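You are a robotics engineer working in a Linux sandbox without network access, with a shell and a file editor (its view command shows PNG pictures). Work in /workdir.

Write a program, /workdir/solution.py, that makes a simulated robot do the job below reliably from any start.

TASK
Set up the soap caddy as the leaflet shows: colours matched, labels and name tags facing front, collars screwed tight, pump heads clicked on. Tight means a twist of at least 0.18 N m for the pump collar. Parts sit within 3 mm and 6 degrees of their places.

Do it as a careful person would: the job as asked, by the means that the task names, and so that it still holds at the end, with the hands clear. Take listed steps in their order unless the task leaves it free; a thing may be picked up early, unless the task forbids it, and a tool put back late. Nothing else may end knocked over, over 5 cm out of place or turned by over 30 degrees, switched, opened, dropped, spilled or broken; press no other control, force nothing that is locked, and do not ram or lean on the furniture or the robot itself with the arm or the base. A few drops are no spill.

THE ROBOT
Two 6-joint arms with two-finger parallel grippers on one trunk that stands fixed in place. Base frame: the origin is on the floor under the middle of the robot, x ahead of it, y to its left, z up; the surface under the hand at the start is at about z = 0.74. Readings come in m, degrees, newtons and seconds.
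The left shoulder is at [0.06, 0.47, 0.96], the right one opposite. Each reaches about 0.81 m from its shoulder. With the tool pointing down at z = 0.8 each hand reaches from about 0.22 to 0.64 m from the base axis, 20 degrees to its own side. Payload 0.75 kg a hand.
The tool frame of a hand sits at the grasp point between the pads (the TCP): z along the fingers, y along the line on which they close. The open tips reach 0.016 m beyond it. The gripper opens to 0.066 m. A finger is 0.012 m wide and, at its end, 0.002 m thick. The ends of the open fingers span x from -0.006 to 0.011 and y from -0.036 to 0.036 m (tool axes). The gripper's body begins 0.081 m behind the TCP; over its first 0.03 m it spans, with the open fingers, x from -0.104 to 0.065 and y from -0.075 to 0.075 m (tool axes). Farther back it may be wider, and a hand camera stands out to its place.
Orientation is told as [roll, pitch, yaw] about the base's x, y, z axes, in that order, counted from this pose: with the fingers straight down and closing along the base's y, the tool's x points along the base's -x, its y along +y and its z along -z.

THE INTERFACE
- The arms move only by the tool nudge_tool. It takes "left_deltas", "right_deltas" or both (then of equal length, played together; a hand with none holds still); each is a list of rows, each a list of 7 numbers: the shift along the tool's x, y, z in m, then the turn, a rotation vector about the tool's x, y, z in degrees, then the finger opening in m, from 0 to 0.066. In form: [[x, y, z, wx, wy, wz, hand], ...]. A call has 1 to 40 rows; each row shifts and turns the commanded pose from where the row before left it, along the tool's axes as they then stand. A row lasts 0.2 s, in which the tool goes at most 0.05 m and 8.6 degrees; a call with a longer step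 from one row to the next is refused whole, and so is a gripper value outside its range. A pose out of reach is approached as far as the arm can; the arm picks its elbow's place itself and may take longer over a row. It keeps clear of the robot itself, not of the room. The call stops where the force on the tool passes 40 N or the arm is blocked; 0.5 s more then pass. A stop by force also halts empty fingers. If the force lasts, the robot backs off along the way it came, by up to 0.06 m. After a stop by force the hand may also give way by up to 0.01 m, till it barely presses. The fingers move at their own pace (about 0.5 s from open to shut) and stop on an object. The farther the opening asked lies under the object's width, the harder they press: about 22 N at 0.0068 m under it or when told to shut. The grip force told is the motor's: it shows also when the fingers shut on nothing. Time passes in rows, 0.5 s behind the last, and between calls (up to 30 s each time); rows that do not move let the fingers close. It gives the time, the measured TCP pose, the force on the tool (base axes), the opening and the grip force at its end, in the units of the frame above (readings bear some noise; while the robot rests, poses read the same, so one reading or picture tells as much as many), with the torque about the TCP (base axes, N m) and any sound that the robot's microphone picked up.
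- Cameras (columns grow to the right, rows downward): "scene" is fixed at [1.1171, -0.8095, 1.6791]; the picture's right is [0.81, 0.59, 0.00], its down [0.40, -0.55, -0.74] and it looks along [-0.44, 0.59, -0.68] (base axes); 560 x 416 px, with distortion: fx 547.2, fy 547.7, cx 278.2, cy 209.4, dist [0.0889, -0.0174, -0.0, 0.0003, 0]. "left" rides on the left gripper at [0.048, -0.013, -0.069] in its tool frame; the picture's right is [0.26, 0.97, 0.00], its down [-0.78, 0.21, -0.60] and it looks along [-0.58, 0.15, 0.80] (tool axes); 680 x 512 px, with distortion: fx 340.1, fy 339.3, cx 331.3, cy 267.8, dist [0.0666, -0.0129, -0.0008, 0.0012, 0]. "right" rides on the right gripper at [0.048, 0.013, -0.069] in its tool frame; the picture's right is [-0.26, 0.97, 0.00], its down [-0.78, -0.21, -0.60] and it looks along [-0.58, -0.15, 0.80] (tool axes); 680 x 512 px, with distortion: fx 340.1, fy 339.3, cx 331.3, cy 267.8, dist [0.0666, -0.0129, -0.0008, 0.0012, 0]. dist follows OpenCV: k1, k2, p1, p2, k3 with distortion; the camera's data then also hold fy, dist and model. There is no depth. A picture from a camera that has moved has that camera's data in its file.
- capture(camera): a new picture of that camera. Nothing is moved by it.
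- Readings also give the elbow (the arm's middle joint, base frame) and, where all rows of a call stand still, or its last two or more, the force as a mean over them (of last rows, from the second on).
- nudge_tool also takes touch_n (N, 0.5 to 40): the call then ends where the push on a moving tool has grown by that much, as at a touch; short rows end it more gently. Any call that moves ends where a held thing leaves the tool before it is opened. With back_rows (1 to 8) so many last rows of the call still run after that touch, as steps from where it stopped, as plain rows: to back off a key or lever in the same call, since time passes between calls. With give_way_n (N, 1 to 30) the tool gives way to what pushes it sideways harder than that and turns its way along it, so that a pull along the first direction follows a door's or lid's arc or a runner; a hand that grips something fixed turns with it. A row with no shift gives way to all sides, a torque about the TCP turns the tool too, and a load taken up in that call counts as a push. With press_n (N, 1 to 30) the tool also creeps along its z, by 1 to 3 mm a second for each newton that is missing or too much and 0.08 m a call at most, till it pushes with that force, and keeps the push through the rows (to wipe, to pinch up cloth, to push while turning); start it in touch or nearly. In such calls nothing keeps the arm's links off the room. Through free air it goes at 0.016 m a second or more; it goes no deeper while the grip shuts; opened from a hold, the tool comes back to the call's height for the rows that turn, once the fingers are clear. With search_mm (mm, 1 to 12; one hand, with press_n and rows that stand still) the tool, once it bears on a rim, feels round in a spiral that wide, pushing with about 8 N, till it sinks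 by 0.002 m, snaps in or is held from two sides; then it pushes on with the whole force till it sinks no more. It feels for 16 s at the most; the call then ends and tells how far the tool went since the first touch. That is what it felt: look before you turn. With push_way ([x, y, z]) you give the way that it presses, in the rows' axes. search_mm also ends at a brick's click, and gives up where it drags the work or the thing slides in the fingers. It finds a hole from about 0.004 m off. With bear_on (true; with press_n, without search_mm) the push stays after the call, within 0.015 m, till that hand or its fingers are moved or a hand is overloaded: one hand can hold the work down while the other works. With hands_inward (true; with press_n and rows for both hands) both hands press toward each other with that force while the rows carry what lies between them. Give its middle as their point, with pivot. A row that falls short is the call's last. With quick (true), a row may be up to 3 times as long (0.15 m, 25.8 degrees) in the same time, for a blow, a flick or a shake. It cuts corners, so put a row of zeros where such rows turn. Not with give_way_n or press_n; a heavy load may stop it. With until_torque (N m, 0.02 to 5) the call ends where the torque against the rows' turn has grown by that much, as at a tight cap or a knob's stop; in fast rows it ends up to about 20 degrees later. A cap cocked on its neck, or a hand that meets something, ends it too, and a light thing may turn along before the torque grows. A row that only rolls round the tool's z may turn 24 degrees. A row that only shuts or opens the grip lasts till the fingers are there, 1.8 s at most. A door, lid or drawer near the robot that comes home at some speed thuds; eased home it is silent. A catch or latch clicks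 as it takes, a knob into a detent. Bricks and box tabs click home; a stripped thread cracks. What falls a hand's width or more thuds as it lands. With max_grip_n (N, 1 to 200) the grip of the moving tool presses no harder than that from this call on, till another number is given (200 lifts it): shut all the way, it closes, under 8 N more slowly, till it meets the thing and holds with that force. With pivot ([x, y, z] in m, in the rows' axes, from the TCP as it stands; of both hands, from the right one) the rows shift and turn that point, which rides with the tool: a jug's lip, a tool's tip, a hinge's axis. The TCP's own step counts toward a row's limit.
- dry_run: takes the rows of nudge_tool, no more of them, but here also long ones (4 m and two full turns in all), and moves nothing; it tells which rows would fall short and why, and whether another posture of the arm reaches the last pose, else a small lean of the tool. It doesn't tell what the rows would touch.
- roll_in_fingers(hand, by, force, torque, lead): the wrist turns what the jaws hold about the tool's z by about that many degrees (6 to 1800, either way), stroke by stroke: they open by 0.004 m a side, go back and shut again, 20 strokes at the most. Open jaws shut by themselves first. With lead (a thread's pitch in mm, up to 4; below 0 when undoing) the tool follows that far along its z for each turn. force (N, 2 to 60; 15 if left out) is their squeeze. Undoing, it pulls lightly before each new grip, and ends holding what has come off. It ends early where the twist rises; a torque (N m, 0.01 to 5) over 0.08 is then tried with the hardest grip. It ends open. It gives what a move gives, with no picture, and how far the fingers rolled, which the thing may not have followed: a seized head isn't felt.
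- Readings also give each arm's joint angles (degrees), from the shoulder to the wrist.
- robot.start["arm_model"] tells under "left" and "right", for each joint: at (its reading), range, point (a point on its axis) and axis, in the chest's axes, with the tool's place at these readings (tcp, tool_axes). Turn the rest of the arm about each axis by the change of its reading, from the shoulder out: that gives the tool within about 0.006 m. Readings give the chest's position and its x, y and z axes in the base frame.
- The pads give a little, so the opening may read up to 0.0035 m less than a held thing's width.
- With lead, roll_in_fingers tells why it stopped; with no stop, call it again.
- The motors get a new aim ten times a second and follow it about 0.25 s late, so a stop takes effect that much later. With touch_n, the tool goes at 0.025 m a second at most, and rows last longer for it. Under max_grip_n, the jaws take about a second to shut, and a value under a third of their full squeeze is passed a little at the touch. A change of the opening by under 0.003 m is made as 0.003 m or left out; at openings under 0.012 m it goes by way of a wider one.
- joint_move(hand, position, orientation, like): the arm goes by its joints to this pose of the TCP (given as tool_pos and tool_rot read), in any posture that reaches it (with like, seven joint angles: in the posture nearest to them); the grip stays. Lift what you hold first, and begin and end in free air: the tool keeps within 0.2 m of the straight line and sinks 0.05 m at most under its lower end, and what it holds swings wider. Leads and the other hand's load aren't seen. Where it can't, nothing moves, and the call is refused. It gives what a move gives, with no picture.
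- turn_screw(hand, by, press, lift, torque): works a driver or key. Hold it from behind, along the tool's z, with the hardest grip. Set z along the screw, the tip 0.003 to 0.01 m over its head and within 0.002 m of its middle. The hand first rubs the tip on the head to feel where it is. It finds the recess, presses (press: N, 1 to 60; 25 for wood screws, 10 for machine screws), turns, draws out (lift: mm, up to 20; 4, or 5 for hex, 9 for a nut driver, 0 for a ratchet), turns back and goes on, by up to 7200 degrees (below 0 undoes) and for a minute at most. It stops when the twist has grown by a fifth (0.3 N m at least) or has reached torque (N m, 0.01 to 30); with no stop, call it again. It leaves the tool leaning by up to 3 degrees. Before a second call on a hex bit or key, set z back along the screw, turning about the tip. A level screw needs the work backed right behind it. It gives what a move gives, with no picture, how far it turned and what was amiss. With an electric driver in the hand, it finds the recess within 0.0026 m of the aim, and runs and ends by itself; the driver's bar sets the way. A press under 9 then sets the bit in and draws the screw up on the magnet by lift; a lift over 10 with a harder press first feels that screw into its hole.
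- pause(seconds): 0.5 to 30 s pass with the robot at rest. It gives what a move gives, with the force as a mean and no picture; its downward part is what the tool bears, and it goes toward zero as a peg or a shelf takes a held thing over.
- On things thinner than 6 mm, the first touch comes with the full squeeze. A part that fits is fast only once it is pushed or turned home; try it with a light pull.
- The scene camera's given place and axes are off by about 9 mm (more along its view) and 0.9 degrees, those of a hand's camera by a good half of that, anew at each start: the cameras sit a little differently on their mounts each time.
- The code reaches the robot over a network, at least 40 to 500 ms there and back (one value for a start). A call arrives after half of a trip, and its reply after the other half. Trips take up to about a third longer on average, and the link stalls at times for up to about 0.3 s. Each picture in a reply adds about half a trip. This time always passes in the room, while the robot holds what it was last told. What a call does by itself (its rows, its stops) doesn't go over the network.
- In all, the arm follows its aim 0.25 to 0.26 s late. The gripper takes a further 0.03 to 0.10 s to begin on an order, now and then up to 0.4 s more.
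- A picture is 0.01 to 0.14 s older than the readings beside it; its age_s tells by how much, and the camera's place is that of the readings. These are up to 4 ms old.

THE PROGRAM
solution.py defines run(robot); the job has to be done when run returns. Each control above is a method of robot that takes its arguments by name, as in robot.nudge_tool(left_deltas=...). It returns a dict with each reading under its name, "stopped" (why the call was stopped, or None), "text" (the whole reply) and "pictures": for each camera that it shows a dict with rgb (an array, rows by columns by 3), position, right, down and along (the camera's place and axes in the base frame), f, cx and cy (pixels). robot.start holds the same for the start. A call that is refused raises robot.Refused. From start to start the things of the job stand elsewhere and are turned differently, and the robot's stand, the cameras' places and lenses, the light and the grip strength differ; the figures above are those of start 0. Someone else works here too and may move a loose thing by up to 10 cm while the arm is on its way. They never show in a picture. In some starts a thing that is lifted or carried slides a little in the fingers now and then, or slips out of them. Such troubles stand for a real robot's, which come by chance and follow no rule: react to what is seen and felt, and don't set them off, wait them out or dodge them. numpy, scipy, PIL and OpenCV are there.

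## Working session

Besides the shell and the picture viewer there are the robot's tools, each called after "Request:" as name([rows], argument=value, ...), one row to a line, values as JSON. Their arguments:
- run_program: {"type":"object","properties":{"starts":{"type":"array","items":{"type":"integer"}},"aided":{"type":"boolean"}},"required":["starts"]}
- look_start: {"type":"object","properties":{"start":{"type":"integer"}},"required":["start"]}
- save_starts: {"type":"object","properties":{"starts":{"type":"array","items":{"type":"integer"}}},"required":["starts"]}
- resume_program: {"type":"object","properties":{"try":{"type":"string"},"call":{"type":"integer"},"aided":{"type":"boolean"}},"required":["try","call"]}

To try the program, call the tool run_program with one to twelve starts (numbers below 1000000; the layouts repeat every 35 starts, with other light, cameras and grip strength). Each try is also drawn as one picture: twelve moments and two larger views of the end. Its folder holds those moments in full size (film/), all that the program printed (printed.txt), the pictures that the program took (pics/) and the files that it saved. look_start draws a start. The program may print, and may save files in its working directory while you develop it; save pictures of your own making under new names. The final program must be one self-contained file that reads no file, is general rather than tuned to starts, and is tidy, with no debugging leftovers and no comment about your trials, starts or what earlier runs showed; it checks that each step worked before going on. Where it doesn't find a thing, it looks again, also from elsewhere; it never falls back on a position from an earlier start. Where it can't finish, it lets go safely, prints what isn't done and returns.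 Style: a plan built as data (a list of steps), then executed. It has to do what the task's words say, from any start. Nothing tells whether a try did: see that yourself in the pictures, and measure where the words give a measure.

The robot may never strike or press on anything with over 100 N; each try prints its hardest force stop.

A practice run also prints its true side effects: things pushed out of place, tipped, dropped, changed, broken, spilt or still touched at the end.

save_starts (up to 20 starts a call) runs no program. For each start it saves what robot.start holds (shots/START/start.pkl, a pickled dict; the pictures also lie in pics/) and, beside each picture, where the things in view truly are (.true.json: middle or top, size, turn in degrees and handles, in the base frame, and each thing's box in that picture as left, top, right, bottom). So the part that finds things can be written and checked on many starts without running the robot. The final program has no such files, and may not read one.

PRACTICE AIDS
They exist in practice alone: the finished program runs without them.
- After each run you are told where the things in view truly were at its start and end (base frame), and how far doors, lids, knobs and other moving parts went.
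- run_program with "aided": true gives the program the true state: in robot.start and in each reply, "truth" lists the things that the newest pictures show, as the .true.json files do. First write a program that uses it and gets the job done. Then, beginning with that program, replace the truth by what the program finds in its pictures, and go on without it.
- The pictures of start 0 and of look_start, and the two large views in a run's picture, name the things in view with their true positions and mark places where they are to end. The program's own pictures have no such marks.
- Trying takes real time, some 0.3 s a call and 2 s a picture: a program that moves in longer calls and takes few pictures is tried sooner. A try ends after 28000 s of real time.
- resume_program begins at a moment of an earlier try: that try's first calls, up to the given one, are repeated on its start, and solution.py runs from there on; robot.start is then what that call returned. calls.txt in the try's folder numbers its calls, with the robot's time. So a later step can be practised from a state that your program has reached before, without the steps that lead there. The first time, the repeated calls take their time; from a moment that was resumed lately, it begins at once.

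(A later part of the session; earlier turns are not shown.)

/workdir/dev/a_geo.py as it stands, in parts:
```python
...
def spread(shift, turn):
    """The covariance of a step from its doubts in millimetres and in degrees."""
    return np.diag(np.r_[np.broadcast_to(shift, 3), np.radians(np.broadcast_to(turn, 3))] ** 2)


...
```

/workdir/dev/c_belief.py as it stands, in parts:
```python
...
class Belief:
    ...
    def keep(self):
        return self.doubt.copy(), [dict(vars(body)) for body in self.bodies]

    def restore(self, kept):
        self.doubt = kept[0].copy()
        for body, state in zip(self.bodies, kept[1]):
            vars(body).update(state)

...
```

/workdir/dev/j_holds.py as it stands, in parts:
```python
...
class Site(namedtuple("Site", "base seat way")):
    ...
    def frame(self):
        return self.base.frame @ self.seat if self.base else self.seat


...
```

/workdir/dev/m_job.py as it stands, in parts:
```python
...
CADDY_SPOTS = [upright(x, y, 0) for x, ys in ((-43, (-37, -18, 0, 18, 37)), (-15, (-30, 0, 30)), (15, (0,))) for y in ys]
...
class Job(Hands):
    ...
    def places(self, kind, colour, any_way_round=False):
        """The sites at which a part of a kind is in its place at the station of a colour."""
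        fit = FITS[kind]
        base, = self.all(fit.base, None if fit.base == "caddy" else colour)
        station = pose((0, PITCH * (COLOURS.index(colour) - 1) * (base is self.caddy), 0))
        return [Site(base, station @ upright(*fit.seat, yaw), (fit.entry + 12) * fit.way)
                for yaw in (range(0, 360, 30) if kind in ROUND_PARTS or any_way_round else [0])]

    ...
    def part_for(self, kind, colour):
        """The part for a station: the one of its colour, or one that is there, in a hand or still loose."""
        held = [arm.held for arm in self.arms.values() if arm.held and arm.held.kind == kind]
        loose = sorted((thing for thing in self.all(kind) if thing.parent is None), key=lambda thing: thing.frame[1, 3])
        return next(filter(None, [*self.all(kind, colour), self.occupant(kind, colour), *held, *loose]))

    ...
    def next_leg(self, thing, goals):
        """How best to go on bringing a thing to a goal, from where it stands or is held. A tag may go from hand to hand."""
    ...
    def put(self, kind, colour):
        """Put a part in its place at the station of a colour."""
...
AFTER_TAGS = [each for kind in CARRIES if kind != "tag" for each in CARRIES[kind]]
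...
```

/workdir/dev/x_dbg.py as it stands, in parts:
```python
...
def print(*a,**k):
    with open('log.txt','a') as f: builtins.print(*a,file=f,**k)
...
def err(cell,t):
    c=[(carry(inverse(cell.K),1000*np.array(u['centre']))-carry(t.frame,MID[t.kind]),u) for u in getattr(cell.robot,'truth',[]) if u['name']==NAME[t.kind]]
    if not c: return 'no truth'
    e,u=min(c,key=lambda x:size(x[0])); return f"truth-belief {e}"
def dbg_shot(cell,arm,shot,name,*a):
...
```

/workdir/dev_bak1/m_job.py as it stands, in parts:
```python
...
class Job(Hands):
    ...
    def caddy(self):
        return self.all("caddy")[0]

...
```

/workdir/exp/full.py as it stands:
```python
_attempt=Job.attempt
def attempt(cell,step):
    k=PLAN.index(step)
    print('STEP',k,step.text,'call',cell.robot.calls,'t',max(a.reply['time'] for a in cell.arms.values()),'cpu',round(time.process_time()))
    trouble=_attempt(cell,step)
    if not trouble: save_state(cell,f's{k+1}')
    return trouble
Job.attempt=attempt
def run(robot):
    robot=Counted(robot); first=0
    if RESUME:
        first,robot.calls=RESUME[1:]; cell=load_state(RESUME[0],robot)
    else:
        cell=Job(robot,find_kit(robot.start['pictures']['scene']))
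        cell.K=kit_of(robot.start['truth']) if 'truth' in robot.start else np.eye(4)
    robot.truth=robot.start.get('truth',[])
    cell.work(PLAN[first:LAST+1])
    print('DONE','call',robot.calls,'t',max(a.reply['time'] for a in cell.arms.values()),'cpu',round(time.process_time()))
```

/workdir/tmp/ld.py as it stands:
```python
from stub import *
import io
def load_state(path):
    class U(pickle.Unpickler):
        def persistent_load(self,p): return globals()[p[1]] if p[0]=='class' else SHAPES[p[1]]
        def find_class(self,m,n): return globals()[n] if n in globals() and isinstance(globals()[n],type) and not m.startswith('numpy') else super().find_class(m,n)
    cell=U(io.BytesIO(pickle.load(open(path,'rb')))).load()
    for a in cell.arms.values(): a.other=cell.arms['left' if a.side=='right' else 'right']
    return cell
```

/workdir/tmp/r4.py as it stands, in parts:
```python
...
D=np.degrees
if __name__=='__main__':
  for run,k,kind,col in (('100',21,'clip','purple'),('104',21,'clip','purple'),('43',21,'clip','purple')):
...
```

```bash
cd /workdir/tmp; for r in 5 0; do grep -a -E "^==|taken|down|TROUBLE" ../runs/054_start$r/log.txt | sed -E 's/\[ +/[/g; s/  +/ /g; s/t=.*w=/w=/; s/truth-belief/tb/' | cut -c1-120; done; for d in ../runs/054_start1*; do echo "## $d"; grep -a -E "TROUBLE|review|spots|caddy miss|^== [a-z]* clip" $d/log.txt | sed -E 's/\[ +/[/g; s/  +/ /g' | cut -c1-130 | awk '{k=$0; sub(/ [0-9]+$/,"",k)} k!=p{print} {p=k}'; done
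```

```text
== teal clip 0 right lean 0 az 55 down w38.4 cost 6.01
 taken w=37.1/25.0 [-1.76 -0.16 -1.04 -0.18 -2.54 -1.32] tb [0.14 -0.1 0.41]
 down [1.77 -1.4 0. 0. -0. -0.46] tb [0.46 0.14 -0. ]
== orange clip 1 right lean 0 az 10 down w38.4 cost 6.01
 taken w=37.1/25.1 [-0.03 -0.01 0.21 -0.01 -0.77 -0.27] tb [0.53 1.67 -0.71]
 down [-0.66 0.57 0.01 -0. -0. 0.37] tb [0.71 1.17 -0.01]
== purple clip 0 right lean 12 az 250 up w38.4 cost 6.09
 taken w=37.1/24.7 [0.9 -0.03 -0.4 -0.13 -0.02 0.09] tb [0.02 0.82 -0.25]
 down [0.77 0.96 0. 0.01 -0.01 0.04] tb [0.25 0.63 0.06]
== teal clip 19 right lean 30 az 129 down w38.4 cost 6.51
 taken w=37.1/25.3 [-1.66 -0.38 -0.61 -0. -0.49 -0.04] tb [-0.59 1.74 0.29]
 down [1.9 1.03 -0.01 -0.01 0. -0.63] tb [-0.2 -0.07 -0.02]
== orange clip -18 right lean 30 az 272 down w38.4 cost 6.50
 taken w=37.1/25.1 [-0.51 -0.02 0.63 -0.05 -0.76 -0.25] tb [-0.38 1.29 -0.21]
 down [-0.36 0.09 -0. -0. -0. -0.96] tb [0.1 1.88 0. ]
== purple clip -20 right lean 30 az 270 down w38.4 cost 6.50
 taken w=37.1/25.5 [-0.37 -0.04 0.77 -0.41 -0.03 -1.27] tb [-0.04 0.87 0.24]
 down [0.2 -0.88 -0. -0. 0. -1.29] tb [1.01 0.63 0.02]
== none teal clip 40
== teal clip -2 right lean 0 az 47 down w21.8 cost 0.01
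 taken w=21.0/25.4 [-0.92 -0.21 -0.03 0.75 0.2 1.29] tb [-0.51 0.6 0.68]
 down [-0.95 0.31 0. 0. -0. -0.65] tb [-0.07 0.68 -0.02]
== orange clip -39 right lean 42 az 251 down w38.4 cost 6.99
 taken w=37.7/25.2 [-1.07 -0.49 -0.77 2.28 0.74 -3.3 ] tb [-0.09 0.78 0.32]
 down [2.82 -0.21 -0. 0. 0.01 -1.21] tb [1.04 1.35 0.01]
== purple clip -42 right lean 42 az 248 down w38.4 cost 6.99
 taken w=37.0/24.5 [-1.62 -0.01 -0.3 -0.34 0.13 -0.43] tb [-0.05 0.07 0.55]
 down [0.84 -0.66 -0.01 0.01 0.01 -0.21] tb [0.94 1.92 0.01]
== none teal clip 52
== teal clip -37 right lean 0 az 83 down w21.8 cost 0.01
 taken w=21.1/25.0 [-1.74 -0.51 1.37 3.08 0.08 -0.18] tb [-0.05 2.16 1.41]
 down [-0.61 0.81 0. 0. 0. 1.6 ] tb [0.52 1.3 -0.02]
== none orange clip 52
== orange clip -20 right lean 0 az 266 down w21.8 cost 0.01
 taken w=21.1/25.3 [-0.66 -0.12 -1.42 2.71 -2.9 -0.48] tb [0.94 1.4 -0.22]
 down [-1.34 -0.12 0.01 -0.01 0. -0.14] tb [0.82 1.88 -0. ]
== none purple clip 52
== purple clip -22 right lean 12 az 158 up w21.8 cost 0.24
 taken w=21.1/24.7 [1.99 0.08 -1.69 0.15 0.4 -1.68] tb [1.45 0.91 -0.67]
 down [0.98 0.48 0.01 -0.01 0.01 -0.03] tb [0.73 1.2 0. ]
== teal clip 0 right lean 12 az 250 down w38.4 cost 6.81
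 taken w=37.3/22.0 [0.46 -0.24 0.13 0.72 -2.85 0.63] tb [-0.46 0.37 0.88]
 down [0.4 -0.52 -0.01 0. 0. 0.99] tb [-0.14 1.22 0. ]
== orange clip 0 right lean 18 az 250 up w38.4 cost 6.97
 taken w=37.3/21.8 [0.56 0. 0.34 0.03 0.05 0.33] tb [-0.23 0.26 -0.76]
 down [0.72 0.78 0.01 0.01 -0.01 0.19] tb [0.99 0.43 -0. ]
== none purple clip 0
== purple clip 0 right lean 24 az 225 down w25.5 cost 6.34
 taken w=26.2/22.5 [-3.87 -1.02 -0.68 2.97 -5.45 -3.16] tb [-0.64 -0.22 1.24]
 down [-1.11 1.19 -0. -0.02 0. -0.2 ] tb [0.35 1.49 0.05]
== none teal clip 28
== teal clip -19 right lean 18 az 161 down w21.8 cost 0.28
 taken w=21.1/21.8 [-2.24 -0.42 -0.97 2.03 4.63 1.94] tb [-1.27 1.93 1.27]
 down [1.04 3.2 -0.01 0. -0.01 1.25] tb [-0.2 1.46 0.04]
== orange clip -19 right lean 30 az 231 down w38.4 cost 6.50
 taken w=37.0/22.1 [-0.68 0.11 0.34 -0.08 -0.37 0.65] tb [-0.1 0.93 0.47]
 down [-0.79 -0.26 -0.01 -0. 0.01 0.35] tb [-0.25 0.83 0.01]
== purple clip -35 right lean 30 az 215 down w38.4 cost 6.50
 taken w=37.0/21.8 [-1.12 0.03 0.51 -0.44 -0.66 0.02] tb [-0.73 0.94 0.37]
 down [0.19 1.66 -0.01 0. 0.01 0.13] tb [-0.44 1.35 0.07]
== none teal clip 40
== teal clip -53 right lean 12 az 197 down w38.4 cost 6.14
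 taken w=37.0/22.6 [-1.22 -0.07 1.09 0.24 -2.15 0.25] tb [-0.78 0.79 0.56]
 down [-0.9 1.44 -0.01 0. -0.01 0.22] tb [0.37 1.72 0.05]
== none orange clip 40
== orange clip -39 right lean 18 az 211 down w38.4 cost 6.19
 taken w=37.3/22.4 [-0.11 -0.09 0.06 0.23 -1.56 0.27] tb [-0.15 0.59 0.26]
 down [1.5 -0.4 -0. 0. -0.01 0.32] tb [-0.43 1.31 -0.01]
== none purple clip 40
== purple clip -55 right lean 24 az 235 down w38.4 cost 6.48
 taken w=37.3/21.9 [-0.53 -0.14 0.65 0.07 -0.03 -1.08] tb [-0.44 0.72 1.08]
 down [0.23 0.44 -0.01 -0.01 -0. -0.66] tb [0.16 0.87 0.07]
== none teal clip 52
== teal clip -88 right lean 12 az 227 down w25.5 cost 6.14
 taken w=25.9/22.5 [-2.51 -0.33 -2.16 0.19 -2.52 -0.33] tb [-0.65 1.23 1.2 ]
 down [-1.14 -0.17 -0. -0.01 0.01 -0.3 ] tb [0.25 1.24 0.07]
== none orange clip 52
== orange clip -73 right lean 18 az 217 down w38.4 cost 6.19
 taken w=37.0/21.9 [-1.53 0.1 -0.46 -0.29 -1.53 -1.59] tb [-0.46 0.98 -0. ]
 down [1.43 -0.27 0. -0. 0. -1.03] tb [-0.64 1.44 -0.01]
== none purple clip 52
== purple clip -91 right lean 24 az 224 down w25.5 cost 6.39
 taken w=25.9/21.6 [1.31 -0.47 0.07 4.55 -1.84 4.49] tb [-1.59 0.7 1.89]
 down [-0.86 0.16 -0.01 0.01 0.01 -0.74] tb [-0.13 1.08 0.08]
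## ../runs/054_start113
 spots [16.39 25.07 24.58 24.94 17.05 131.75 225.85 130.77 332.43]
 caddy miss [-73.27 -32.52 0.03 -0.01 0.04 0.46] 342.4
 caddy miss [-58.45 -24.02 0.01 -0. 0. 7.9 ] 322.8
 caddy miss [-38.29 -11.84 0.01 0. 0.01 -2.78] 236.0
 caddy miss [-30.19 -9.66 0.01 0.01 0.01 -2.76] 226.2
 caddy miss [-22.57 -8.19 0.01 0. 0.01 -2.66] 225.8
 caddy miss [-12.06 -5.11 0.01 -0. 0.01 3.13] 120.9
 caddy miss [-2.82 -1.18 0. -0.01 0.01 -2.11] 14.8
 spots [25.32 121.24 119.24 118.58 30.86 217.32 214.6 221.59 232.34]
 caddy miss [-2.33 -0.75 0.38 -0.01 -0.06 -2.7 ] 24.8
TROUBLE screw the orange bottle's collar tight : the collar is not where it was 647
 review collar
== purple clip right lean 48 az 180 down w21.8 cost 9.05 [-10. -315. 4.] passes 0
== purple clip right lean 36 az 301 down w21.8 cost 5.09 [-51.05 -36.07 132.42] passes 0
TROUBLE slide the purple lock clip on : the purple clip is not where it was 833
 review purple clip
## ../runs/054_start117
 spots [21.66 6.22 5.67 5.51 5.69 24.87 7.41 9.27 125.35]
 caddy miss [-78.49 25.91 0.04 0.01 0.02 -1.65] 140.6
 caddy miss [-15.31 5.14 0.02 -0.03 0.01 9.18] 6.2
 caddy miss [-4.13 1.68 0.01 -0. 0.02 2.73] 5.7
 spots [209.86 26.45 14.19 13.42 11.3 212.24 25.92 19.84 222.7 ]
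 caddy miss [-4.52 20.1 0.22 0. 0.05 2.65] 15.2
 caddy miss [3. 7.89 -0. -0.01 0.01 0.66] 11.7
== purple clip right lean 30 az 180 down w21.8 cost 3.72 [-54.88 28.86 132.24] passes 0
== purple clip left lean 36 az 178 down w21.8 cost 0.88 [-53.94 101.01 132.02] passes 0
== orange clip right lean 30 az 180 down w21.8 cost 0.53 [-54.21 28.99 132.17] passes 0
== teal clip right lean 12 az 180 down w21.8 cost 0.09 [-55.25 -43.28 132.06] passes 0
## ../runs/054_start122
 spots [21.47 21.56 14.95 5.59 5.22 24.56 25.55 7.88 122.48]
 caddy miss [-77.06 26.05 0.03 -0.04 0.02 0.69] 126.4
 caddy miss [-28.89 14.03 0.02 -0.01 0. 7.33] 7.2
 caddy miss [-17.12 9.9 0.01 -0.02 0.02 0.39] 6.0
 spots [210.52 208.65 115.62 15.75 11.1 212.64 209.75 19.46 214.05]
 caddy miss [-16.67 8.7 0.09 -0.03 0.07 0.56] 16.8
 caddy miss [-1.54 3.52 -0. -0. 0.01 0.45] 11.4
== purple clip right lean 36 az 180 down w21.8 cost 1.70 [-51.07 105.25 132.32] passes 0
== orange clip right lean 18 az 180 down w21.8 cost 0.32 [-51.07 34.08 132.4 ] passes 0
== teal clip right lean 6 az 181 down w21.8 cost 0.04 [-51.79 -38.76 132.04] passes 0
TROUBLE see that the teal lock clip sits right : the teal clip does not sit as it should 755
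TROUBLE see that the orange lock clip sits right : the orange clip does not sit as it should 809
## ../runs/054_start124
 spots [34.65 34.33 34.17 15.37 25.65 140.82 140.74 130.22 247.31]
 caddy miss [-76.62 25.16 0.03 -0.01 0.04 -0.06] 342.3
 caddy miss [-37.48 14.85 0. 0.02 0. -0.25] 235.9
 caddy miss [-7.09 4.29 -0. 0.02 0.01 -1.04] 110.6
 caddy miss [-1.68 0.99 -0. 0.02 0.01 -0.92] 15.9
 review collar
 spots [24.33 119.22 118.19 25.3 122.67 215.1 213.91 220.37 321.86]
 caddy miss [-5.99 -52.25 0.48 0.04 0.17 -0.56] 26.8
== purple clip right lean 48 az 180 down w21.8 cost 7.43 [-46.24 -56.61 132.15] passes 0
== purple clip left lean 42 az 92 down w21.8 cost 3.41 [60. 315. 4.] passes 0
== purple clip left lean 12 az 270 down w21.8 cost 0.32 [-48.44 87.2 131.79] passes 0
== orange clip right lean 36 az 180 up w21.8 cost 7.91 [-46.41 -56.74 132.01] passes 0
== orange clip left lean 42 az 91 down w21.8 cost 4.66 [60. 315. 4.] passes 0
== orange clip left lean 18 az 270 up w21.8 cost 1.71 [-47.4 15.84 132.02] passes 0
== teal clip right lean 36 az 180 down w21.8 cost 1.39 [-46.48 -56.82 131.96] passes 0
TROUBLE see that the purple lock clip sits right : the purple clip does not sit as it should 1126
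TROUBLE see that the purple lock clip sits right : the purple clip is not where it was 1132
 review purple clip
TROUBLE see that the purple lock clip sits right : the purple clip does not sit as it should 1153
TROUBLE see that the purple lock clip sits right : the purple clip is not where it was 1177
 review purple clip
TROUBLE click a head onto the purple bottle : the head is not where it was 1190
 review head
## ../runs/054_start127
 spots [14.59 24.45 23.66 23.65 23.76 120.05 24.18 24.29 45.64]
 caddy miss [-70.7 -32.25 0.04 0. 0.04 -0.29] 138.4
 caddy miss [-25.7 -7.28 0.01 0.01 0.02 3.21] 25.2
 caddy miss [0.3 -3.68 0.01 0. 0.03 -0.08] 14.7
 spots [25.24 123.47 123.31 123.84 125.08 126.86 126.36 127.73 309.68]
 caddy miss [0.89 -3.73 0.31 -0.13 -0.06 -0.08] 26.5
TROUBLE stand the purple bottle in its pocket : the purple bottle slipped out of the fingers 294
 review purple bottle
## ../runs/054_start128
 spots [21.6 15.22 5.47 5.11 5.46 24.56 16.44 9.38 29.23]
 caddy miss [-72.23 11.29 0.04 0.01 0.02 -0.11] 136.0
 caddy miss [-26.6 9.04 0.01 -0.02 0.01 9.99] 7.3
 caddy miss [-9.65 3.9 0.01 -0.02 0.01 0.03] 5.8
TROUBLE put the purple name tag into its slot : the purple tag is not where it was 77
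 spots [210.17 117.44 15.74 10.93 11.88 212.92 24.6 19.64 215.48]
 caddy miss [-10.01 2.61 0.25 0.07 0.1 0.11] 14.3
TROUBLE put a pump into the teal bottle : the fingers did not get a proper hold of the pump 283
 review pump
TROUBLE put a pump into the teal bottle : the fingers did not get a proper hold of the pump 296
 review pump
TROUBLE put a pump into the teal bottle : the fingers did not get a proper hold of the pump 311
 review pump
TROUBLE put a pump into the teal bottle : the fingers did not get a proper hold of the pump 323
 review pump
TROUBLE put a pump into the teal bottle : the fingers did not get a proper hold of the pump 336
## ../runs/054_start135
 spots [24.73 24.03 24. 24.07 24.16 26.4 24.43 24.38 25.04]
 caddy miss [-75.61 9.65 0.03 -0. 0.03 -1.33] 138.4
 caddy miss [-10.09 -1.56 0. 0.02 0.01 -12.41] 24.3
 caddy miss [2.75 1.22 0.01 0.01 0.01 -5.71] 24.0
 caddy miss [-3.3 0.25 -0. 0. -0. -2.2 ] 24.0
 spots [124.11 123.92 124.2 125.25 126.58 126.61 127.01 127.58 130.15]
 caddy miss [-2.25 -17.19 0.32 -0.14 -0.09 -2.22] 124.4
== purple clip right lean 48 az 200 down w25.5 cost 14.00 [-10. -245. 4.] passes 0
== purple clip right lean 42 az 269 down w21.8 cost 3.66 [-49.48 -71.63 131.96] passes 0
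== purple clip left lean 12 az 58 up w21.8 cost 0.42 [-50.59 71.83 132.21] passes 0
== orange clip right lean 42 az 180 down w21.8 cost 3.95 [-49.54 -72.05 132.2 ] passes 0
== orange clip left lean 0 az 202 down w21.8 cost 0.66 [-50.44 -0.08 132.26] passes 0
TROUBLE slide the teal lock clip on : the teal clip cannot be brought to its place 899
## ../runs/054_start136
 spots [119.88 25.34 24.91 25.12 110.95 227.04 225.98 140.05 323.6 ]
 caddy miss [-70.76 -5.53 0.04 -0.01 0.02 1.73] 333.0
 caddy miss [-31.62 -5.92 0.01 0.01 0. 0.22] 225.8
 caddy miss [-7.08 -7.25 -0. 0.02 0.01 -5.34] 120.3
 caddy miss [-0.82 -4.87 0. 0. 0.02 -1.64] 25.3
 spots [116.98 121.86 120.55 118.74 118.4 314.75 216.8 218.37 324.54]
 caddy miss [-1.63 -41.15 0.3 -0.04 0.3 -1.56] 120.0
TROUBLE stand the orange bottle in its pocket : the orange bottle is not where it was 359
 review orange bottle
== purple clip right lean 48 az 180 down w21.8 cost 8.40 [-48.24 -68.29 132.01] passes 0
== purple clip left lean 42 az 91 down w21.8 cost 4.37 [60. 350. 4.] passes 0
TROUBLE slide the purple lock clip on : the fingers did not get a proper hold of the purple clip 864
 review purple clip
== purple clip left lean 42 az 91 down w21.8 cost 4.50 [60. 350. 4.] passes 0
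== purple clip left lean 12 az 60 up w21.8 cost 0.72 [-52.64 76.03 132.31] passes 0
TROUBLE slide the orange lock clip on : the orange clip cannot be brought to its place 921
## ../runs/054_start138
 spots [120.43 26.15 25.74 25.68 120.6 142.41 226.3 141.08 333.1 ]
 caddy miss [-72.75 17.47 0.03 0.02 0.01 0.01] 342.6
 caddy miss [-35.17 9.69 -0. 0. 0. -0.89] 226.6
 caddy miss [-7.05 1.63 -0. 0.01 0.01 -1.89] 120.6
 caddy miss [1. -0.83 -0. 0.01 0.01 -1.78] 120.3
 caddy miss [-2.6 -0.67 0. 0.02 0.01 0.28] 25.9
 spots [117.93 214.54 125.34 121.36 124.09 315.07 217.04 313.78 331.41]
 caddy miss [-3.03 -55.5 0.32 -0.08 0.07 0.28] 121.8
== purple clip right lean 54 az 179 down w21.8 cost 10.16 [-50.16 -53.85 132.12] passes 0
== purple clip left lean 42 az 88 down w21.8 cost 5.54 [60. 315. 4.] passes 0
== purple clip left lean 6 az 270 up w21.8 cost 1.76 [-49.48 90.46 132.34] passes 0
TROUBLE slide the orange lock clip on : the orange clip cannot be brought to its place 865
## ../runs/054_start139
 spots [130.03 35.05 25.74 26.15 130.07 227.23 226.33 140.95 332.81]
 caddy miss [-72.67 -0.58 0.04 -0.02 0.03 -0.04] 342.6
 caddy miss [-34.77 -2.01 0.01 0.01 0. -2.43] 226.7
 caddy miss [-7.15 -5.47 0. 0.02 0.01 -5.58] 120.9
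 caddy miss [-0.6 -3.3 0.01 0.01 0.01 -1.73] 26.0
 spots [213.06 214.21 122.36 121. 129.71 220.92 217.28 313.25 328.91]
 caddy miss [-1.23 15.68 0.35 0.05 0.09 -1.57] 122.2
== purple clip right lean 54 az 179 down w21.8 cost 9.91 [-50.21 -69.91 132.12] passes 0
== purple clip left lean 42 az 93 down w21.8 cost 5.23 [60. 315. 4.] passes 0
== purple clip left lean 6 az 272 up w21.8 cost 2.35 [-53.79 74.23 132.32] passes 0
TROUBLE slide the orange lock clip on : the orange clip cannot be brought to its place 879
```

```bash
cd /workdir/tmp; cat r4.py; cat > r10.py <<'EOF'
from ld import *
def table(cell,spots_,carries):
    for spot in spots_:
        kept=cell.belief.keep(); cell.caddy.local=spot; out=[]
        for c in carries:
            th,goals=cell.part_for(*c),cell.places(*c); out.append(cell.next_leg(th,goals).cost); th.put(goals[0].base,goals[0].seat,spread(0,0))
        cell.belief.restore(kept); print('   ',spot[:2,3],np.round(out,1))
if __name__=='__main__':
  for r in sys.argv[1].split(','):
    cell=load_state(f'/workdir/runs/054_start{r}/s8.pkl'); print('#',r,cell.stand.frame[:3,3].round(),[np.degrees(a.linkage.errors[:6]).round(1) for a in cell.arms.values()])
    table(cell,CADDY_SPOTS[:5],AFTER_TAGS)
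EOF
python3 r10.py 138,135,136,139
```

```text
from ld import *
import sys
def blockers(cell,t,arm,site,most=30):
    room=cell.room(without=[t]); H=HOLDS[t.kind]; c0=hold_costs(arm,room,H,[site],False)[0]
    things=[x for x in cell.things if x is not t]
    for k in np.argsort(c0)[:min(most,np.isfinite(c0).sum())]:
        h=H[k]; q=arm.solve(np.array([site.frame,site.frame@pose(site.way)])@h.tool)[0]; b=arm.balls(q,h.opening)
        out=[]
        for x in [None]+things:
            r=Room([x] if x else [])
            if x: r.blocks,r.middles,r.extents=r.blocks[15:],r.middles[15:],r.extents[15:]
            g=r.gaps(b[:,:,None],10.)
            if g.min()<1: i=np.unravel_index(g.argmin(),g.shape); out.append(f'{x}:{g.min():.1f}@{i[1]}')
        z=-(site.frame@h.tool)[:3,2]
        print(f"   lean {D(np.arccos(min(z[2],1))):.0f} az {D(np.arctan2(z[1],z[0]))%360:.0f} {'up' if h.tool[2,0]>0 else 'down'} w{h.width} c{c0[k]:.1f}",*out)
D=np.degrees
if __name__=='__main__':
  for run,k,kind,col in (('100',21,'clip','purple'),('104',21,'clip','purple'),('43',21,'clip','purple')):
    cell=load_state(f'/workdir/runs/051_start{run}/s{k}.pkl'); print('#',run)
    t=cell.part_for(kind,col); blockers(cell,t,cell.arms['right'],Site(None,t.frame,FITS[t.kind].lift*UP),14)
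    print([ (str(x),x.frame[:3,3].round(0)) for x in cell.all('holder')])
# 138 [-571.  -34. -740.] [array([-0.4,  0.4, -0.1,  0.3, -0.6,  0.4]), array([ 0.5, -0.2, -0. , -2.3,  0.1,  1.7])]
    [-43. -37.] [1.3 0.6 0.2 1.9 1.  0.6 4.  0.7 0.3 inf 3.9 0.5 1.9 0.7 0.3]
    [-43. -18.] [3.7 0.8 0.3 1.5 0.8 0.4 3.4 0.6 0.2 inf inf 0.6 1.5 0.5 0.2]
    [-43.   0.] [ 3.6  1.   0.4  1.3  0.7  0.4  3.   0.4  0.1 11.8  inf  0.9  1.   0.5  0.2]
    [-43.  18.] [3.5 1.1 0.5 1.1 0.6 0.3 2.  0.4 0.1 9.2 inf 1.3 0.8 0.3 0.2]
    [-43.  37.] [3.7 1.4 0.6 1.  0.6 0.3 1.6 0.2 0.  8.1 inf 5.4 0.6 0.3 0.2]
# 135 [-520. -157. -740.] [array([-0.1, -0.2, -0.4,  1.7, -2.5, -1. ]), array([-0.5, -0.3,  0. ,  4.2, -0.4, -2. ])]
    [-43. -37.] [ 3.1  1.4  0.5  0.4  0.2  0.1  0.1  0.   0.  13.9  4.   inf  0.2  0.   0. ]
    [-43. -18.] [ 3.1  1.7  0.7  0.3  0.2  0.1  0.1  0.   0.  13.9  3.6  inf  0.1  0.   0. ]
    [-43.   0.] [ 3.1  2.   0.9  0.3  0.2  0.1  0.   0.   0.  13.8  3.6  inf  0.1  0.   0. ]
    [-43.  18.] [ 3.1  3.   1.1  0.2  0.1  0.1  0.   0.   0.  13.8  3.5  inf  0.1  0.   0. ]
    [-43.  37.] [ 3.1  3.1  1.3  0.2  0.1  0.1  0.   0.   0.  14.3  4.   inf  0.1  0.   0. ]
# 136 [-566.  -11. -741.] [array([-0.3,  0.6, -0.1,  1.4,  0.9, -0.5]), array([ 0.9, -0.4,  0. , -2.5,  2.6,  3.2])]
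    [-43. -37.] [1.  0.5 0.2 2.2 1.1 0.6 4.7 0.7 0.2 inf 1.4 0.5 2.7 0.7 0.3]
    [-43. -18.] [3.1 0.6 0.2 1.6 0.8 0.5 2.  0.5 0.2 9.  inf 0.5 2.1 0.5 0.2]
    [-43.   0.] [3.3 0.8 0.3 1.5 0.8 0.4 1.2 0.4 0.1 9.  inf 0.8 1.4 0.4 0.2]
    [-43.  18.] [3.5 0.9 0.4 1.1 0.6 0.3 0.9 0.3 0.1 8.1 inf 1.  1.  0.3 0.1]
    [-43.  37.] [3.5 1.1 0.5 1.1 0.6 0.3 0.7 0.2 0.  7.6 inf 1.7 0.7 0.3 0.1]
# 139 [-569.  -35. -742.] [array([-0.9,  0.5,  0.2,  4.9, -0.7,  3.9]), array([ 0.1,  0.2,  0.5,  1.1, -0. ,  1. ])]
    [-43. -37.] [1.4 0.6 0.2 1.8 0.9 0.5 3.6 0.6 0.2 inf inf 0.5 1.8 0.6 0.3]
    [-43. -18.] [3.7 0.8 0.3 1.4 0.8 0.4 3.3 0.5 0.2 inf inf 0.7 1.3 0.5 0.2]
    [-43.   0.] [ 3.6  0.9  0.3  1.2  0.7  0.4  2.2  0.4  0.1 10.1  inf  0.9  0.9  0.4  0.2]
    [-43.  18.] [3.5 1.1 0.5 1.1 0.6 0.3 1.7 0.3 0.1 9.  inf 1.5 0.8 0.3 0.2]
    [-43.  37.] [ 3.8  1.7  0.5  0.9  0.5  0.3  1.4  0.2  0.   8.1 11.2  inf  0.6  0.3  0.2]
```

```bash
cd /workdir; ls; ls dev exp tmp | head -150; wc -l dev/*.py; cat mk.sh build.sh
```

```text
__pycache__
build.sh
dev
dev_bak1
dev_bak2
dev_bak3
dev_bak4
exp
mk.sh
old
pics
runs
shots
solution.py
start0
tmp
dev:
a_geo.py
b_pic.py
c_belief.py
d_kin.py
e_parts.py
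f_arm.py
g_room.py
h_cell.py
i_find.py
j_holds.py
k_hands.py
m_job.py
w_run.py
x_dbg.py

exp:
e10.py
e11.py
e12.py
e13.py
e14.py
e15.py
e16.py
e17.py
e18.py
e19.py
e20.py
e21.py
e22.py
e23.py
e24.py
e25.py
e26.py
e27.py
e28.py
e29.py
e30.py
e31.py
e32.py
e33.py
e5.py
e53.py
e54.py
e6.py
e7.py
e8.py
e9.py
full.py

tmp:
F.json
G.json
G2.json
a.png
ae.py
b.png
c.py
cams7.pkl
cur.py
diag.py
dry.py
dry2.py
dry3.py
dry4.py
dry5.py
dry6.py
dry7.py
dry8.py
e1.py
e2.py
e3.py
e4.py
e5.py
ed.py
ex1.py
f1.txt
f2.txt
feas.py
fing.py
fing2.py
fing3.py
fing4.py
fit7.pkl
fl.pkl
g1.py
g2.py
g3.py
geo.py
geo2.py
held.py
kit.py
ld.py
lg.sh
lib.py
lk.py
load.txt
m.py
m0.png
m18.png
m26.png
m9.png
map.py
mc.py
mc1.txt
mc2.txt
mont.py
mv.py
ov.py
p1.py
p2.py
pb.py
pg.py
q.py
q1.py
q2.py
r1.py
r10.py
r2.py
r3.py
r4.py
r5.py
r6.py
r7.py
r8.py
r9.py
s1.py
s2.py
sf.py
sm.sh
stub.py
sv.py
t1.py
t2.py
t3.py
t4.py
t5.py
t6.py
t7.py
t8.py
tr.py
v.py
v2.py
v3.py
   180 dev/a_geo.py
   144 dev/b_pic.py
   231 dev/c_belief.py
   168 dev/d_kin.py
    75 dev/e_parts.py
   238 dev/f_arm.py
   119 dev/g_room.py
   148 dev/h_cell.py
   170 dev/i_find.py
   246 dev/j_holds.py
   370 dev/k_hands.py
   246 dev/m_job.py
    11 dev/w_run.py
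   117 dev/x_dbg.py
  2463 total
#!/bin/bash
# mk.sh [run_folder step] : dev build, optionally resuming before a step of an earlier run; LAST=n stops after a step
cd /workdir
if [ -n "$1" ]; then c=$(grep -a "^SAVED s$2 " runs/$1/log.txt | awk '{print $4}'); r="('/workdir/runs/$1/s$2.pkl',$2,$c)"; echo "resume $1 call $c"; else r=None; fi
(echo "RESUME=$r; LAST=${LAST:-99}; $EXTRA"; cat exp/full.py) > tmp/cur.py; ./build.sh tmp/cur.py
#!/bin/bash
# build.sh [experiment file]
cd /workdir
if [ -n "$1" ]; then cat dev/[a-w]_*.py dev/x_dbg.py $1 > solution.py; else cat dev/[a-w]_*.py > solution.py; fi
python3 -m py_compile solution.py
```

```bash
cd /workdir; cp -r dev dev_bak5; cat dev/j_holds.py
```

```text
# ---------------------------------------------------------------------- choosing an arm and a hold

ALL_ROUND, WEAK_COST = range(0, 360, 15), 3.0
Grip = namedtuple("Grip", "point azimuths width depth is_weak", defaults=(False,))
GRIPS = {
    "pocket": [Grip((0, y, CADDY_TOP), ALL_ROUND, 0.0, 19) for y in (-7, 0, 7)],
    "tag": [Grip((0, 0, 30), (0, 180), 44.0, 4), Grip((0, 0, 30), (90, 270), 4.2, 4)],
    "bottle": [Grip((0, 0, 112.5), ALL_ROUND, 23.4, 3)],
    "pump": [Grip((0, 0, 122), ALL_ROUND, 13.2, 4)],
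    "collar": [Grip((0, 0, 9), ALL_ROUND, 31.0, 4)],
    "clip": [Grip((0, 0, 8), (0, 180), 21.8, 3),
             Grip((-1.5, 0, 8), [a + b for a in (0, 180) for b in (-45, -32, -20, 20, 32, 45)], 25.5, 4, True),
             Grip((6.7, 3.1, 8), (70, 250), 38.4, 4, True), Grip((6.7, -3.1, 8), (110, 290), 38.4, 4, True)],
    "head": [Grip((0, 0, 9), [a + b for a in (0, 180) for b in range(-45, 46, 15)], 23.6, 4)],
}
HOVER, APPROACH = 35.0, 60.0
RELAY_COST, PASS_COST, DEAR = 2.0, 3.5, 10.0
STROKE_STEP, STROKE_OPENING, CADDY_GYRATION = 5, 42.0, 68.0
Hold = namedtuple("Hold", "tool point width opening cost is_weak", defaults=(False,))
Leg = namedtuple("Leg", "arm hold site cost passes", defaults=((),))


class Site(namedtuple("Site", "base seat way")):
    """A thing's pose on a base (or in the world), and the straight way by which it leaves, in its own axes."""

    @property
    def frame(self):
        return self.base.frame @ self.seat if self.base else self.seat


def hold_at(point, axes, width, depth, cost, is_weak=False):
    """A hold in a thing's frame: the point between the pads lies at a depth behind the fingers' tips."""
    return Hold(pose(point - axes @ (FINGERTIP - depth * UP), axes), np.array(point), width,
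                min(width + 18, 60) if width else 0, cost + WEAK_COST * is_weak, is_weak)


HOLDS = {kind: [hold_at(point, leaning(lean, azimuth, camera_up), width, depth,
                        (lean / (35 if kind == "bottle" and not camera_up else 60)) ** 2, is_weak)
                for point, azimuths, width, depth, is_weak in grips
                for azimuth, lean, camera_up in itertools.product(azimuths, range(0, 73, 6), (False, True))]
         for kind, grips in GRIPS.items()}
PASSING_HOLDS = [hold_at((0, 0, 18) - axes[:, 2] * (0, 14, 10), axes, 4.2, 4, 0)
                 for axes in (leaning(lean, 90, False) for lean in range(90, 271, 30))]


def hold_costs(arm, room, holds, sites, checked=True):
    """What it costs an arm to have a thing at each site with each hold; endless where it can't.
    A weak hold will do on open ground only. The hand may graze the margin round its balls at a price."""
    stops = np.array([[site.frame, site.frame @ pose(site.way), raised(site.frame, HOVER)] for site in sites])
    joints, costs = arm.solve(stops[:, None] @ np.array([hold.tool for hold in holds])[:, None])
    twist = np.ptp(joints, axis=2).max(-1)
    costs = np.where(twist < 1.2, costs.max(-1) + 0.5 * twist ** 2, np.inf) + [hold.cost for hold in holds]
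    costs[np.ix_([site.base is not None for site in sites], [hold.is_weak for hold in holds])] = np.inf
    openings = np.array([hold.opening for hold in holds])
    for opening in set(openings) if checked else ():
        pairs = np.argwhere(np.isfinite(costs) & (openings == opening))
        for batch in np.array_split(pairs, len(pairs) // 500 + 1) if len(pairs) else ():
            balls = arm.balls(joints[tuple(batch.T)][:, :2].reshape(-1, 6), opening)
            links, hand = [room.gaps(part, enough).reshape(-1, 2).min(1)
                           for part, enough in zip(np.split(balls, [LINK_BALLS], axis=1), (12.0, 0.5))]
            costs[tuple(batch.T)] += np.where(np.minimum(links, hand + 1.3) < 0, np.inf,
                                              0.03 * (12 - links) ** 2 + (0.5 - hand) ** 2)
    return costs


def thinned(choices, most):
    """Of an arm's holds that can be used and differ in azimuth alone, keep the cheapest few."""
    kept = []
    for arm, holds, costs in choices:
        counts, picks = Counter(), []
        for k in np.argsort(costs)[:np.isfinite(costs).sum()]:
            sort = (holds[k].width, *holds[k].tool[2, :3].round(2))
            counts[sort] += 1
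            picks += [k] * (counts[sort] <= most)
        kept.append((arm, [holds[k] for k in picks], costs[picks]))
    return kept


def cheapest(legs):
    return min(legs, key=lambda leg: leg.cost)


def best_legs(choices, room, sites, checked=True):
    """For each site the cheapest leg, out of choices of an arm, its holds and what they cost elsewhere."""
    legs = [Leg(None, None, site, np.inf) for site in sites]
    for arm, holds, elsewhere in choices:
        if holds:
            for k, costs in enumerate(hold_costs(arm, room, holds, sites, checked) + elsewhere):
                if costs.min() < legs[k].cost:
                    legs[k] = Leg(arm, holds[costs.argmin()], sites[k], costs.min())
    return legs


def choices_at(arms, room, kind, site):
    return [(arm, HOLDS[kind], hold_costs(arm, room, HOLDS[kind], [site])[0]) for arm in arms]


def plan_carry(arms, room, kind, fetch, goals, rests, relays=2):
    """The first leg of the best way to one of the goals, given the choices for fetching the thing. The way may
    lead by one or two of the rests, where the thing is put down and taken anew. If there is none, the cost is endless."""
    best = cheapest(best_legs(thinned(fetch, 24), room, goals))
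    if best.cost < RELAY_COST + 2 or not rests():
        return best
    fetch, bring = thinned(fetch, 2), thinned(choices_at(arms, room, kind, goals[0]), 2)
    hopes = [first.cost + second.cost + RELAY_COST
             for first, second in zip(best_legs(fetch, room, rests(), False), best_legs(bring, room, rests(), False))]
    order = [k for k in np.argsort(hopes) if np.isfinite(hopes[k])]
    while order and hopes[order[0]] < best.cost - 0.3:
        sites, order = [rests()[k] for k in order[:60]], order[60:]
        for first, second in zip(best_legs(fetch, room, sites), best_legs(bring, room, sites)):
            best = cheapest([best, first._replace(cost=first.cost + second.cost + RELAY_COST)])
    if best.cost < DEAR or relays < 2:
        return best
    by_bearing = {(leg.arm, leg.site.base, round(yaw_of(leg.site.frame) / 30)): leg
                  for leg in sorted(best_legs(fetch, room, rests()), key=lambda leg: -leg.cost) if leg.cost < best.cost}
    firsts = list(by_bearing.values())
    if not firsts:
        return best
    costs = {arm: hold_costs(arm, room, HOLDS[kind], [leg.site for leg in firsts])
             + [[leg.cost + RELAY_COST] for leg in firsts] for arm in arms}
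    second = plan_carry(arms, room, kind, [(arm, HOLDS[kind], costs[arm].min(0)) for arm in arms], goals, rests, 1)
    if second.cost < best.cost:
        first = firsts[costs[second.arm][:, [hold is second.hold for hold in HOLDS[kind]]].argmin()]
        return first._replace(cost=second.cost)
    return best


def easiest(arms, room, kind, site):
    return best_legs([(arm, HOLDS[kind], 0) for arm in arms], room, [site])[0]


def plan_passes(first, last):
    """The leg on which a tag goes from one leg's arm and hold to another's, from hand to hand in the air."""
    if not np.isfinite(first.cost + last.cost):
        return Leg(None, None, last.site, np.inf)

    def crowding(holds):
        ways = np.array([hold.tool[:3, 2] for hold in (first.hold, *holds, last.hold)])
        return (ways[1:] * ways[:-1]).sum(1).max()

    others = min(itertools.product(PASSING_HOLDS, repeat=1 if first.arm is last.arm else 2), key=crowding)
    return Leg(first.arm, first.hold, last.site, first.cost + last.cost + PASS_COST, (*others, last.hold))


def plan_meeting(giver, room, hold):
    """The joint angles at which an arm best offers what it has, for the other arm to take with a hold; or None."""
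    taker, chance, count = giver.other, np.random.default_rng(0), 6000
    middle = (giver.shoulder.frame[1, 3] + taker.shoulder.frame[1, 3]) / 2
    frames = np.tile(np.eye(4), (count, 1, 1))
    frames[:, :3, :3] = Rotation.from_quat(chance.normal(size=(count, 4))).as_matrix()
    frames[:, :3, 3] = chance.uniform((-30, middle - 60, 130), (60, middle + 60, 230), (count, 3))
    (giving, costs), (taking, more) = [
        arm.solve(frames[:, None] @ np.array([tool, tool @ pose(-APPROACH * UP)]))
        for arm, tool in ((giver, inverse(giver.held.local)), (taker, hold.tool))]
    costs = costs.max(1) + more.max(1) + 0.05 * ((giving[:, 0] - giver.joints) ** 2).sum(1)
    costs += 2 * (np.ptp(giving, axis=1).max(1) + np.ptp(taking, axis=1).max(1))
    for k in np.argsort(costs)[:np.isfinite(costs).sum()]:
        hands = giver.balls(giving[k], giver.hold.opening), taker.balls(taking[k], hold.opening)
        if room.gaps(np.array(hands)).min() > 20 and Room([], hands[0][0]).gaps(hands[1]).min() > 0:
            return giving[k, 0]
    return None


def free_spots(room, kind, frames):
    """Sites at those of the frames where a thing stands free, however it is turned."""
    reach = np.linalg.norm(SHAPES[kind].start[:, :2], axis=1).max()
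    skin = np.vstack([circle(radius, z)[::2] for radius in (reach, reach / 2, 0)
                      for z in np.arange(10, SHAPES[kind].start[:, 2].max() + 25, 14)])
    gaps = room.gaps(np.array([np.c_[carry(frame, skin), np.full(len(skin), 8.5)] for frame in frames]))
    return [Site(None, frame @ upright(0, 0, 0, yaw), 25 * UP) for frame, gap in zip(frames, gaps) if gap > 0
            for yaw in range(0, 360, 30)]


def plan_stroke(arms, room, centre):
    """The arm and the tool poses, STROKE_STEP apart, for the longest easy clockwise turn of a collar."""
    best, count = (0, None, None), 360 // STROKE_STEP
    for arm, lean, camera_up in itertools.product(arms, range(0, 61, 6), (False, True)):
        tools = np.array([pose(centre + 8 * UP - axes @ (FINGERTIP - 4 * UP), axes) for axes in (
            leaning(lean, -STROKE_STEP * k, camera_up) for k in range(count))])
        joints, costs = arm.solve(tools)
        costs = np.maximum(costs, arm.solve(raised(tools, HOVER))[1])
        able = np.isfinite(costs)
        if able.any():
            costs[able] += np.where(room.gaps(arm.balls(joints[able], STROKE_OPENING), enough=2.0) > 0, 0, np.inf)
        costs[np.abs(joints - np.roll(joints, 1, axis=0)).max(1) > 0.3] = np.inf
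        for first in np.flatnonzero(np.isfinite(costs)):
            span = (first + np.arange(count // 2 + 1)) % count
            span = span[np.isfinite(costs[span].cumsum())]
            worth = (len(span) - 1) / (1 + 0.5 * costs[span].mean() + (lean / 60) ** 2)
            if worth > best[0]:
                best = (worth, arm, pose(-centre) @ tools[span])
    return best[1:]


def pocket_holds():
    """The holds in which shut fingers fit into a pocket, each with how far they may go from there toward
    its walls at -x and -y, and toward those at +x and +y."""
    blades = np.vstack([np.linspace(*solid, 60).reshape(-1, 3) for solid in fingers(0, [BLADE]).solids])
    holds = []
    for hold in HOLDS["pocket"]:
        inside = carry(hold.tool, blades)
        inside = inside[inside[:, 2] < CADDY_TOP, :2]
        if np.abs(inside).max() < POCKET_HALF - 2.5 and tilt_of(hold.tool) > 131:
            holds.append((hold, -POCKET_HALF - inside.min(0), POCKET_HALF - inside.max(0)))
    return holds


def pulls_toward(caddy, target):
    """Pulls at the caddy's pockets: how far off the target each leaves it, the pocket and the pull in the
    caddy's axes, the walls that the fingers bear on, and the caddy's pose after it."""
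    wanted = step_between(np.eye(4), inverse(caddy.frame) @ target)[[0, 1, 5]] * [1, 1, CADDY_GYRATION]
    for pocket in np.array([(POCKET_X, y) for y in (-PITCH, 0, PITCH)]):
        walls = np.zeros(2)
        for _ in range(3):
            x, y = pocket + POCKET_HALF * walls
            effect = np.linalg.pinv([[1, 0, -y / CADDY_GYRATION], [0, 1, x / CADDY_GYRATION]])
            pull = np.linalg.lstsq(effect, wanted, rcond=None)[0]
            walls = np.sign(pull) * (np.abs(unit(pull)) > 0.4)
        for share in (1, 0.75, 0.55, 0.4, 0.25):
            step = share * effect @ pull
            end = caddy.frame @ upright(*step[:2], 0, np.degrees(step[2] / CADDY_GYRATION))
            if abs(step[2]) < 0.35 * CADDY_GYRATION:
                yield size(wanted - step), pocket, share * pull, walls, upright(*end[:2, 3], 0, yaw_of(end))


def plan_pull(arms, room, caddy, target):
    """The best pull of the caddy toward a pose: its leg, the fingers' way to the pocket's wall, the pull
    from there, and the caddy's pose after it."""
    rim = skin_of("caddy", np.eye(4), 4.0)
    rim, holds, best = rim[np.abs(rim[:, 2] - 8) < 2], pocket_holds(), (np.inf,)

    def clearance(frame):
        return room.gaps(np.c_[carry(frame, rim), np.zeros(len(rim))][None])[0]

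    for left_over, pocket, pull, walls, end in sorted(pulls_toward(caddy, target), key=lambda option: option[0]):
        if left_over < best[0] and clearance(end) > min(2, clearance(caddy.frame)):
            site = Site(caddy, upright(*pocket, 0), np.r_[pull + 12 * walls, 0])
            leg = best_legs([(arm, [hold for hold, _, _ in holds], 0) for arm in arms], room, [site])[0]
            if left_over + 2 * leg.cost < best[0]:
                slack = next(np.where(walls > 0, high, low) * abs(walls) for hold, low, high in holds if hold is leg.hold)
                best = (left_over + 2 * leg.cost, leg, np.r_[slack, 0], np.r_[pull, 0], end)
    if not np.isfinite(best[0]):
        raise Trouble("the caddy is out of reach")
    return best[1:]
```

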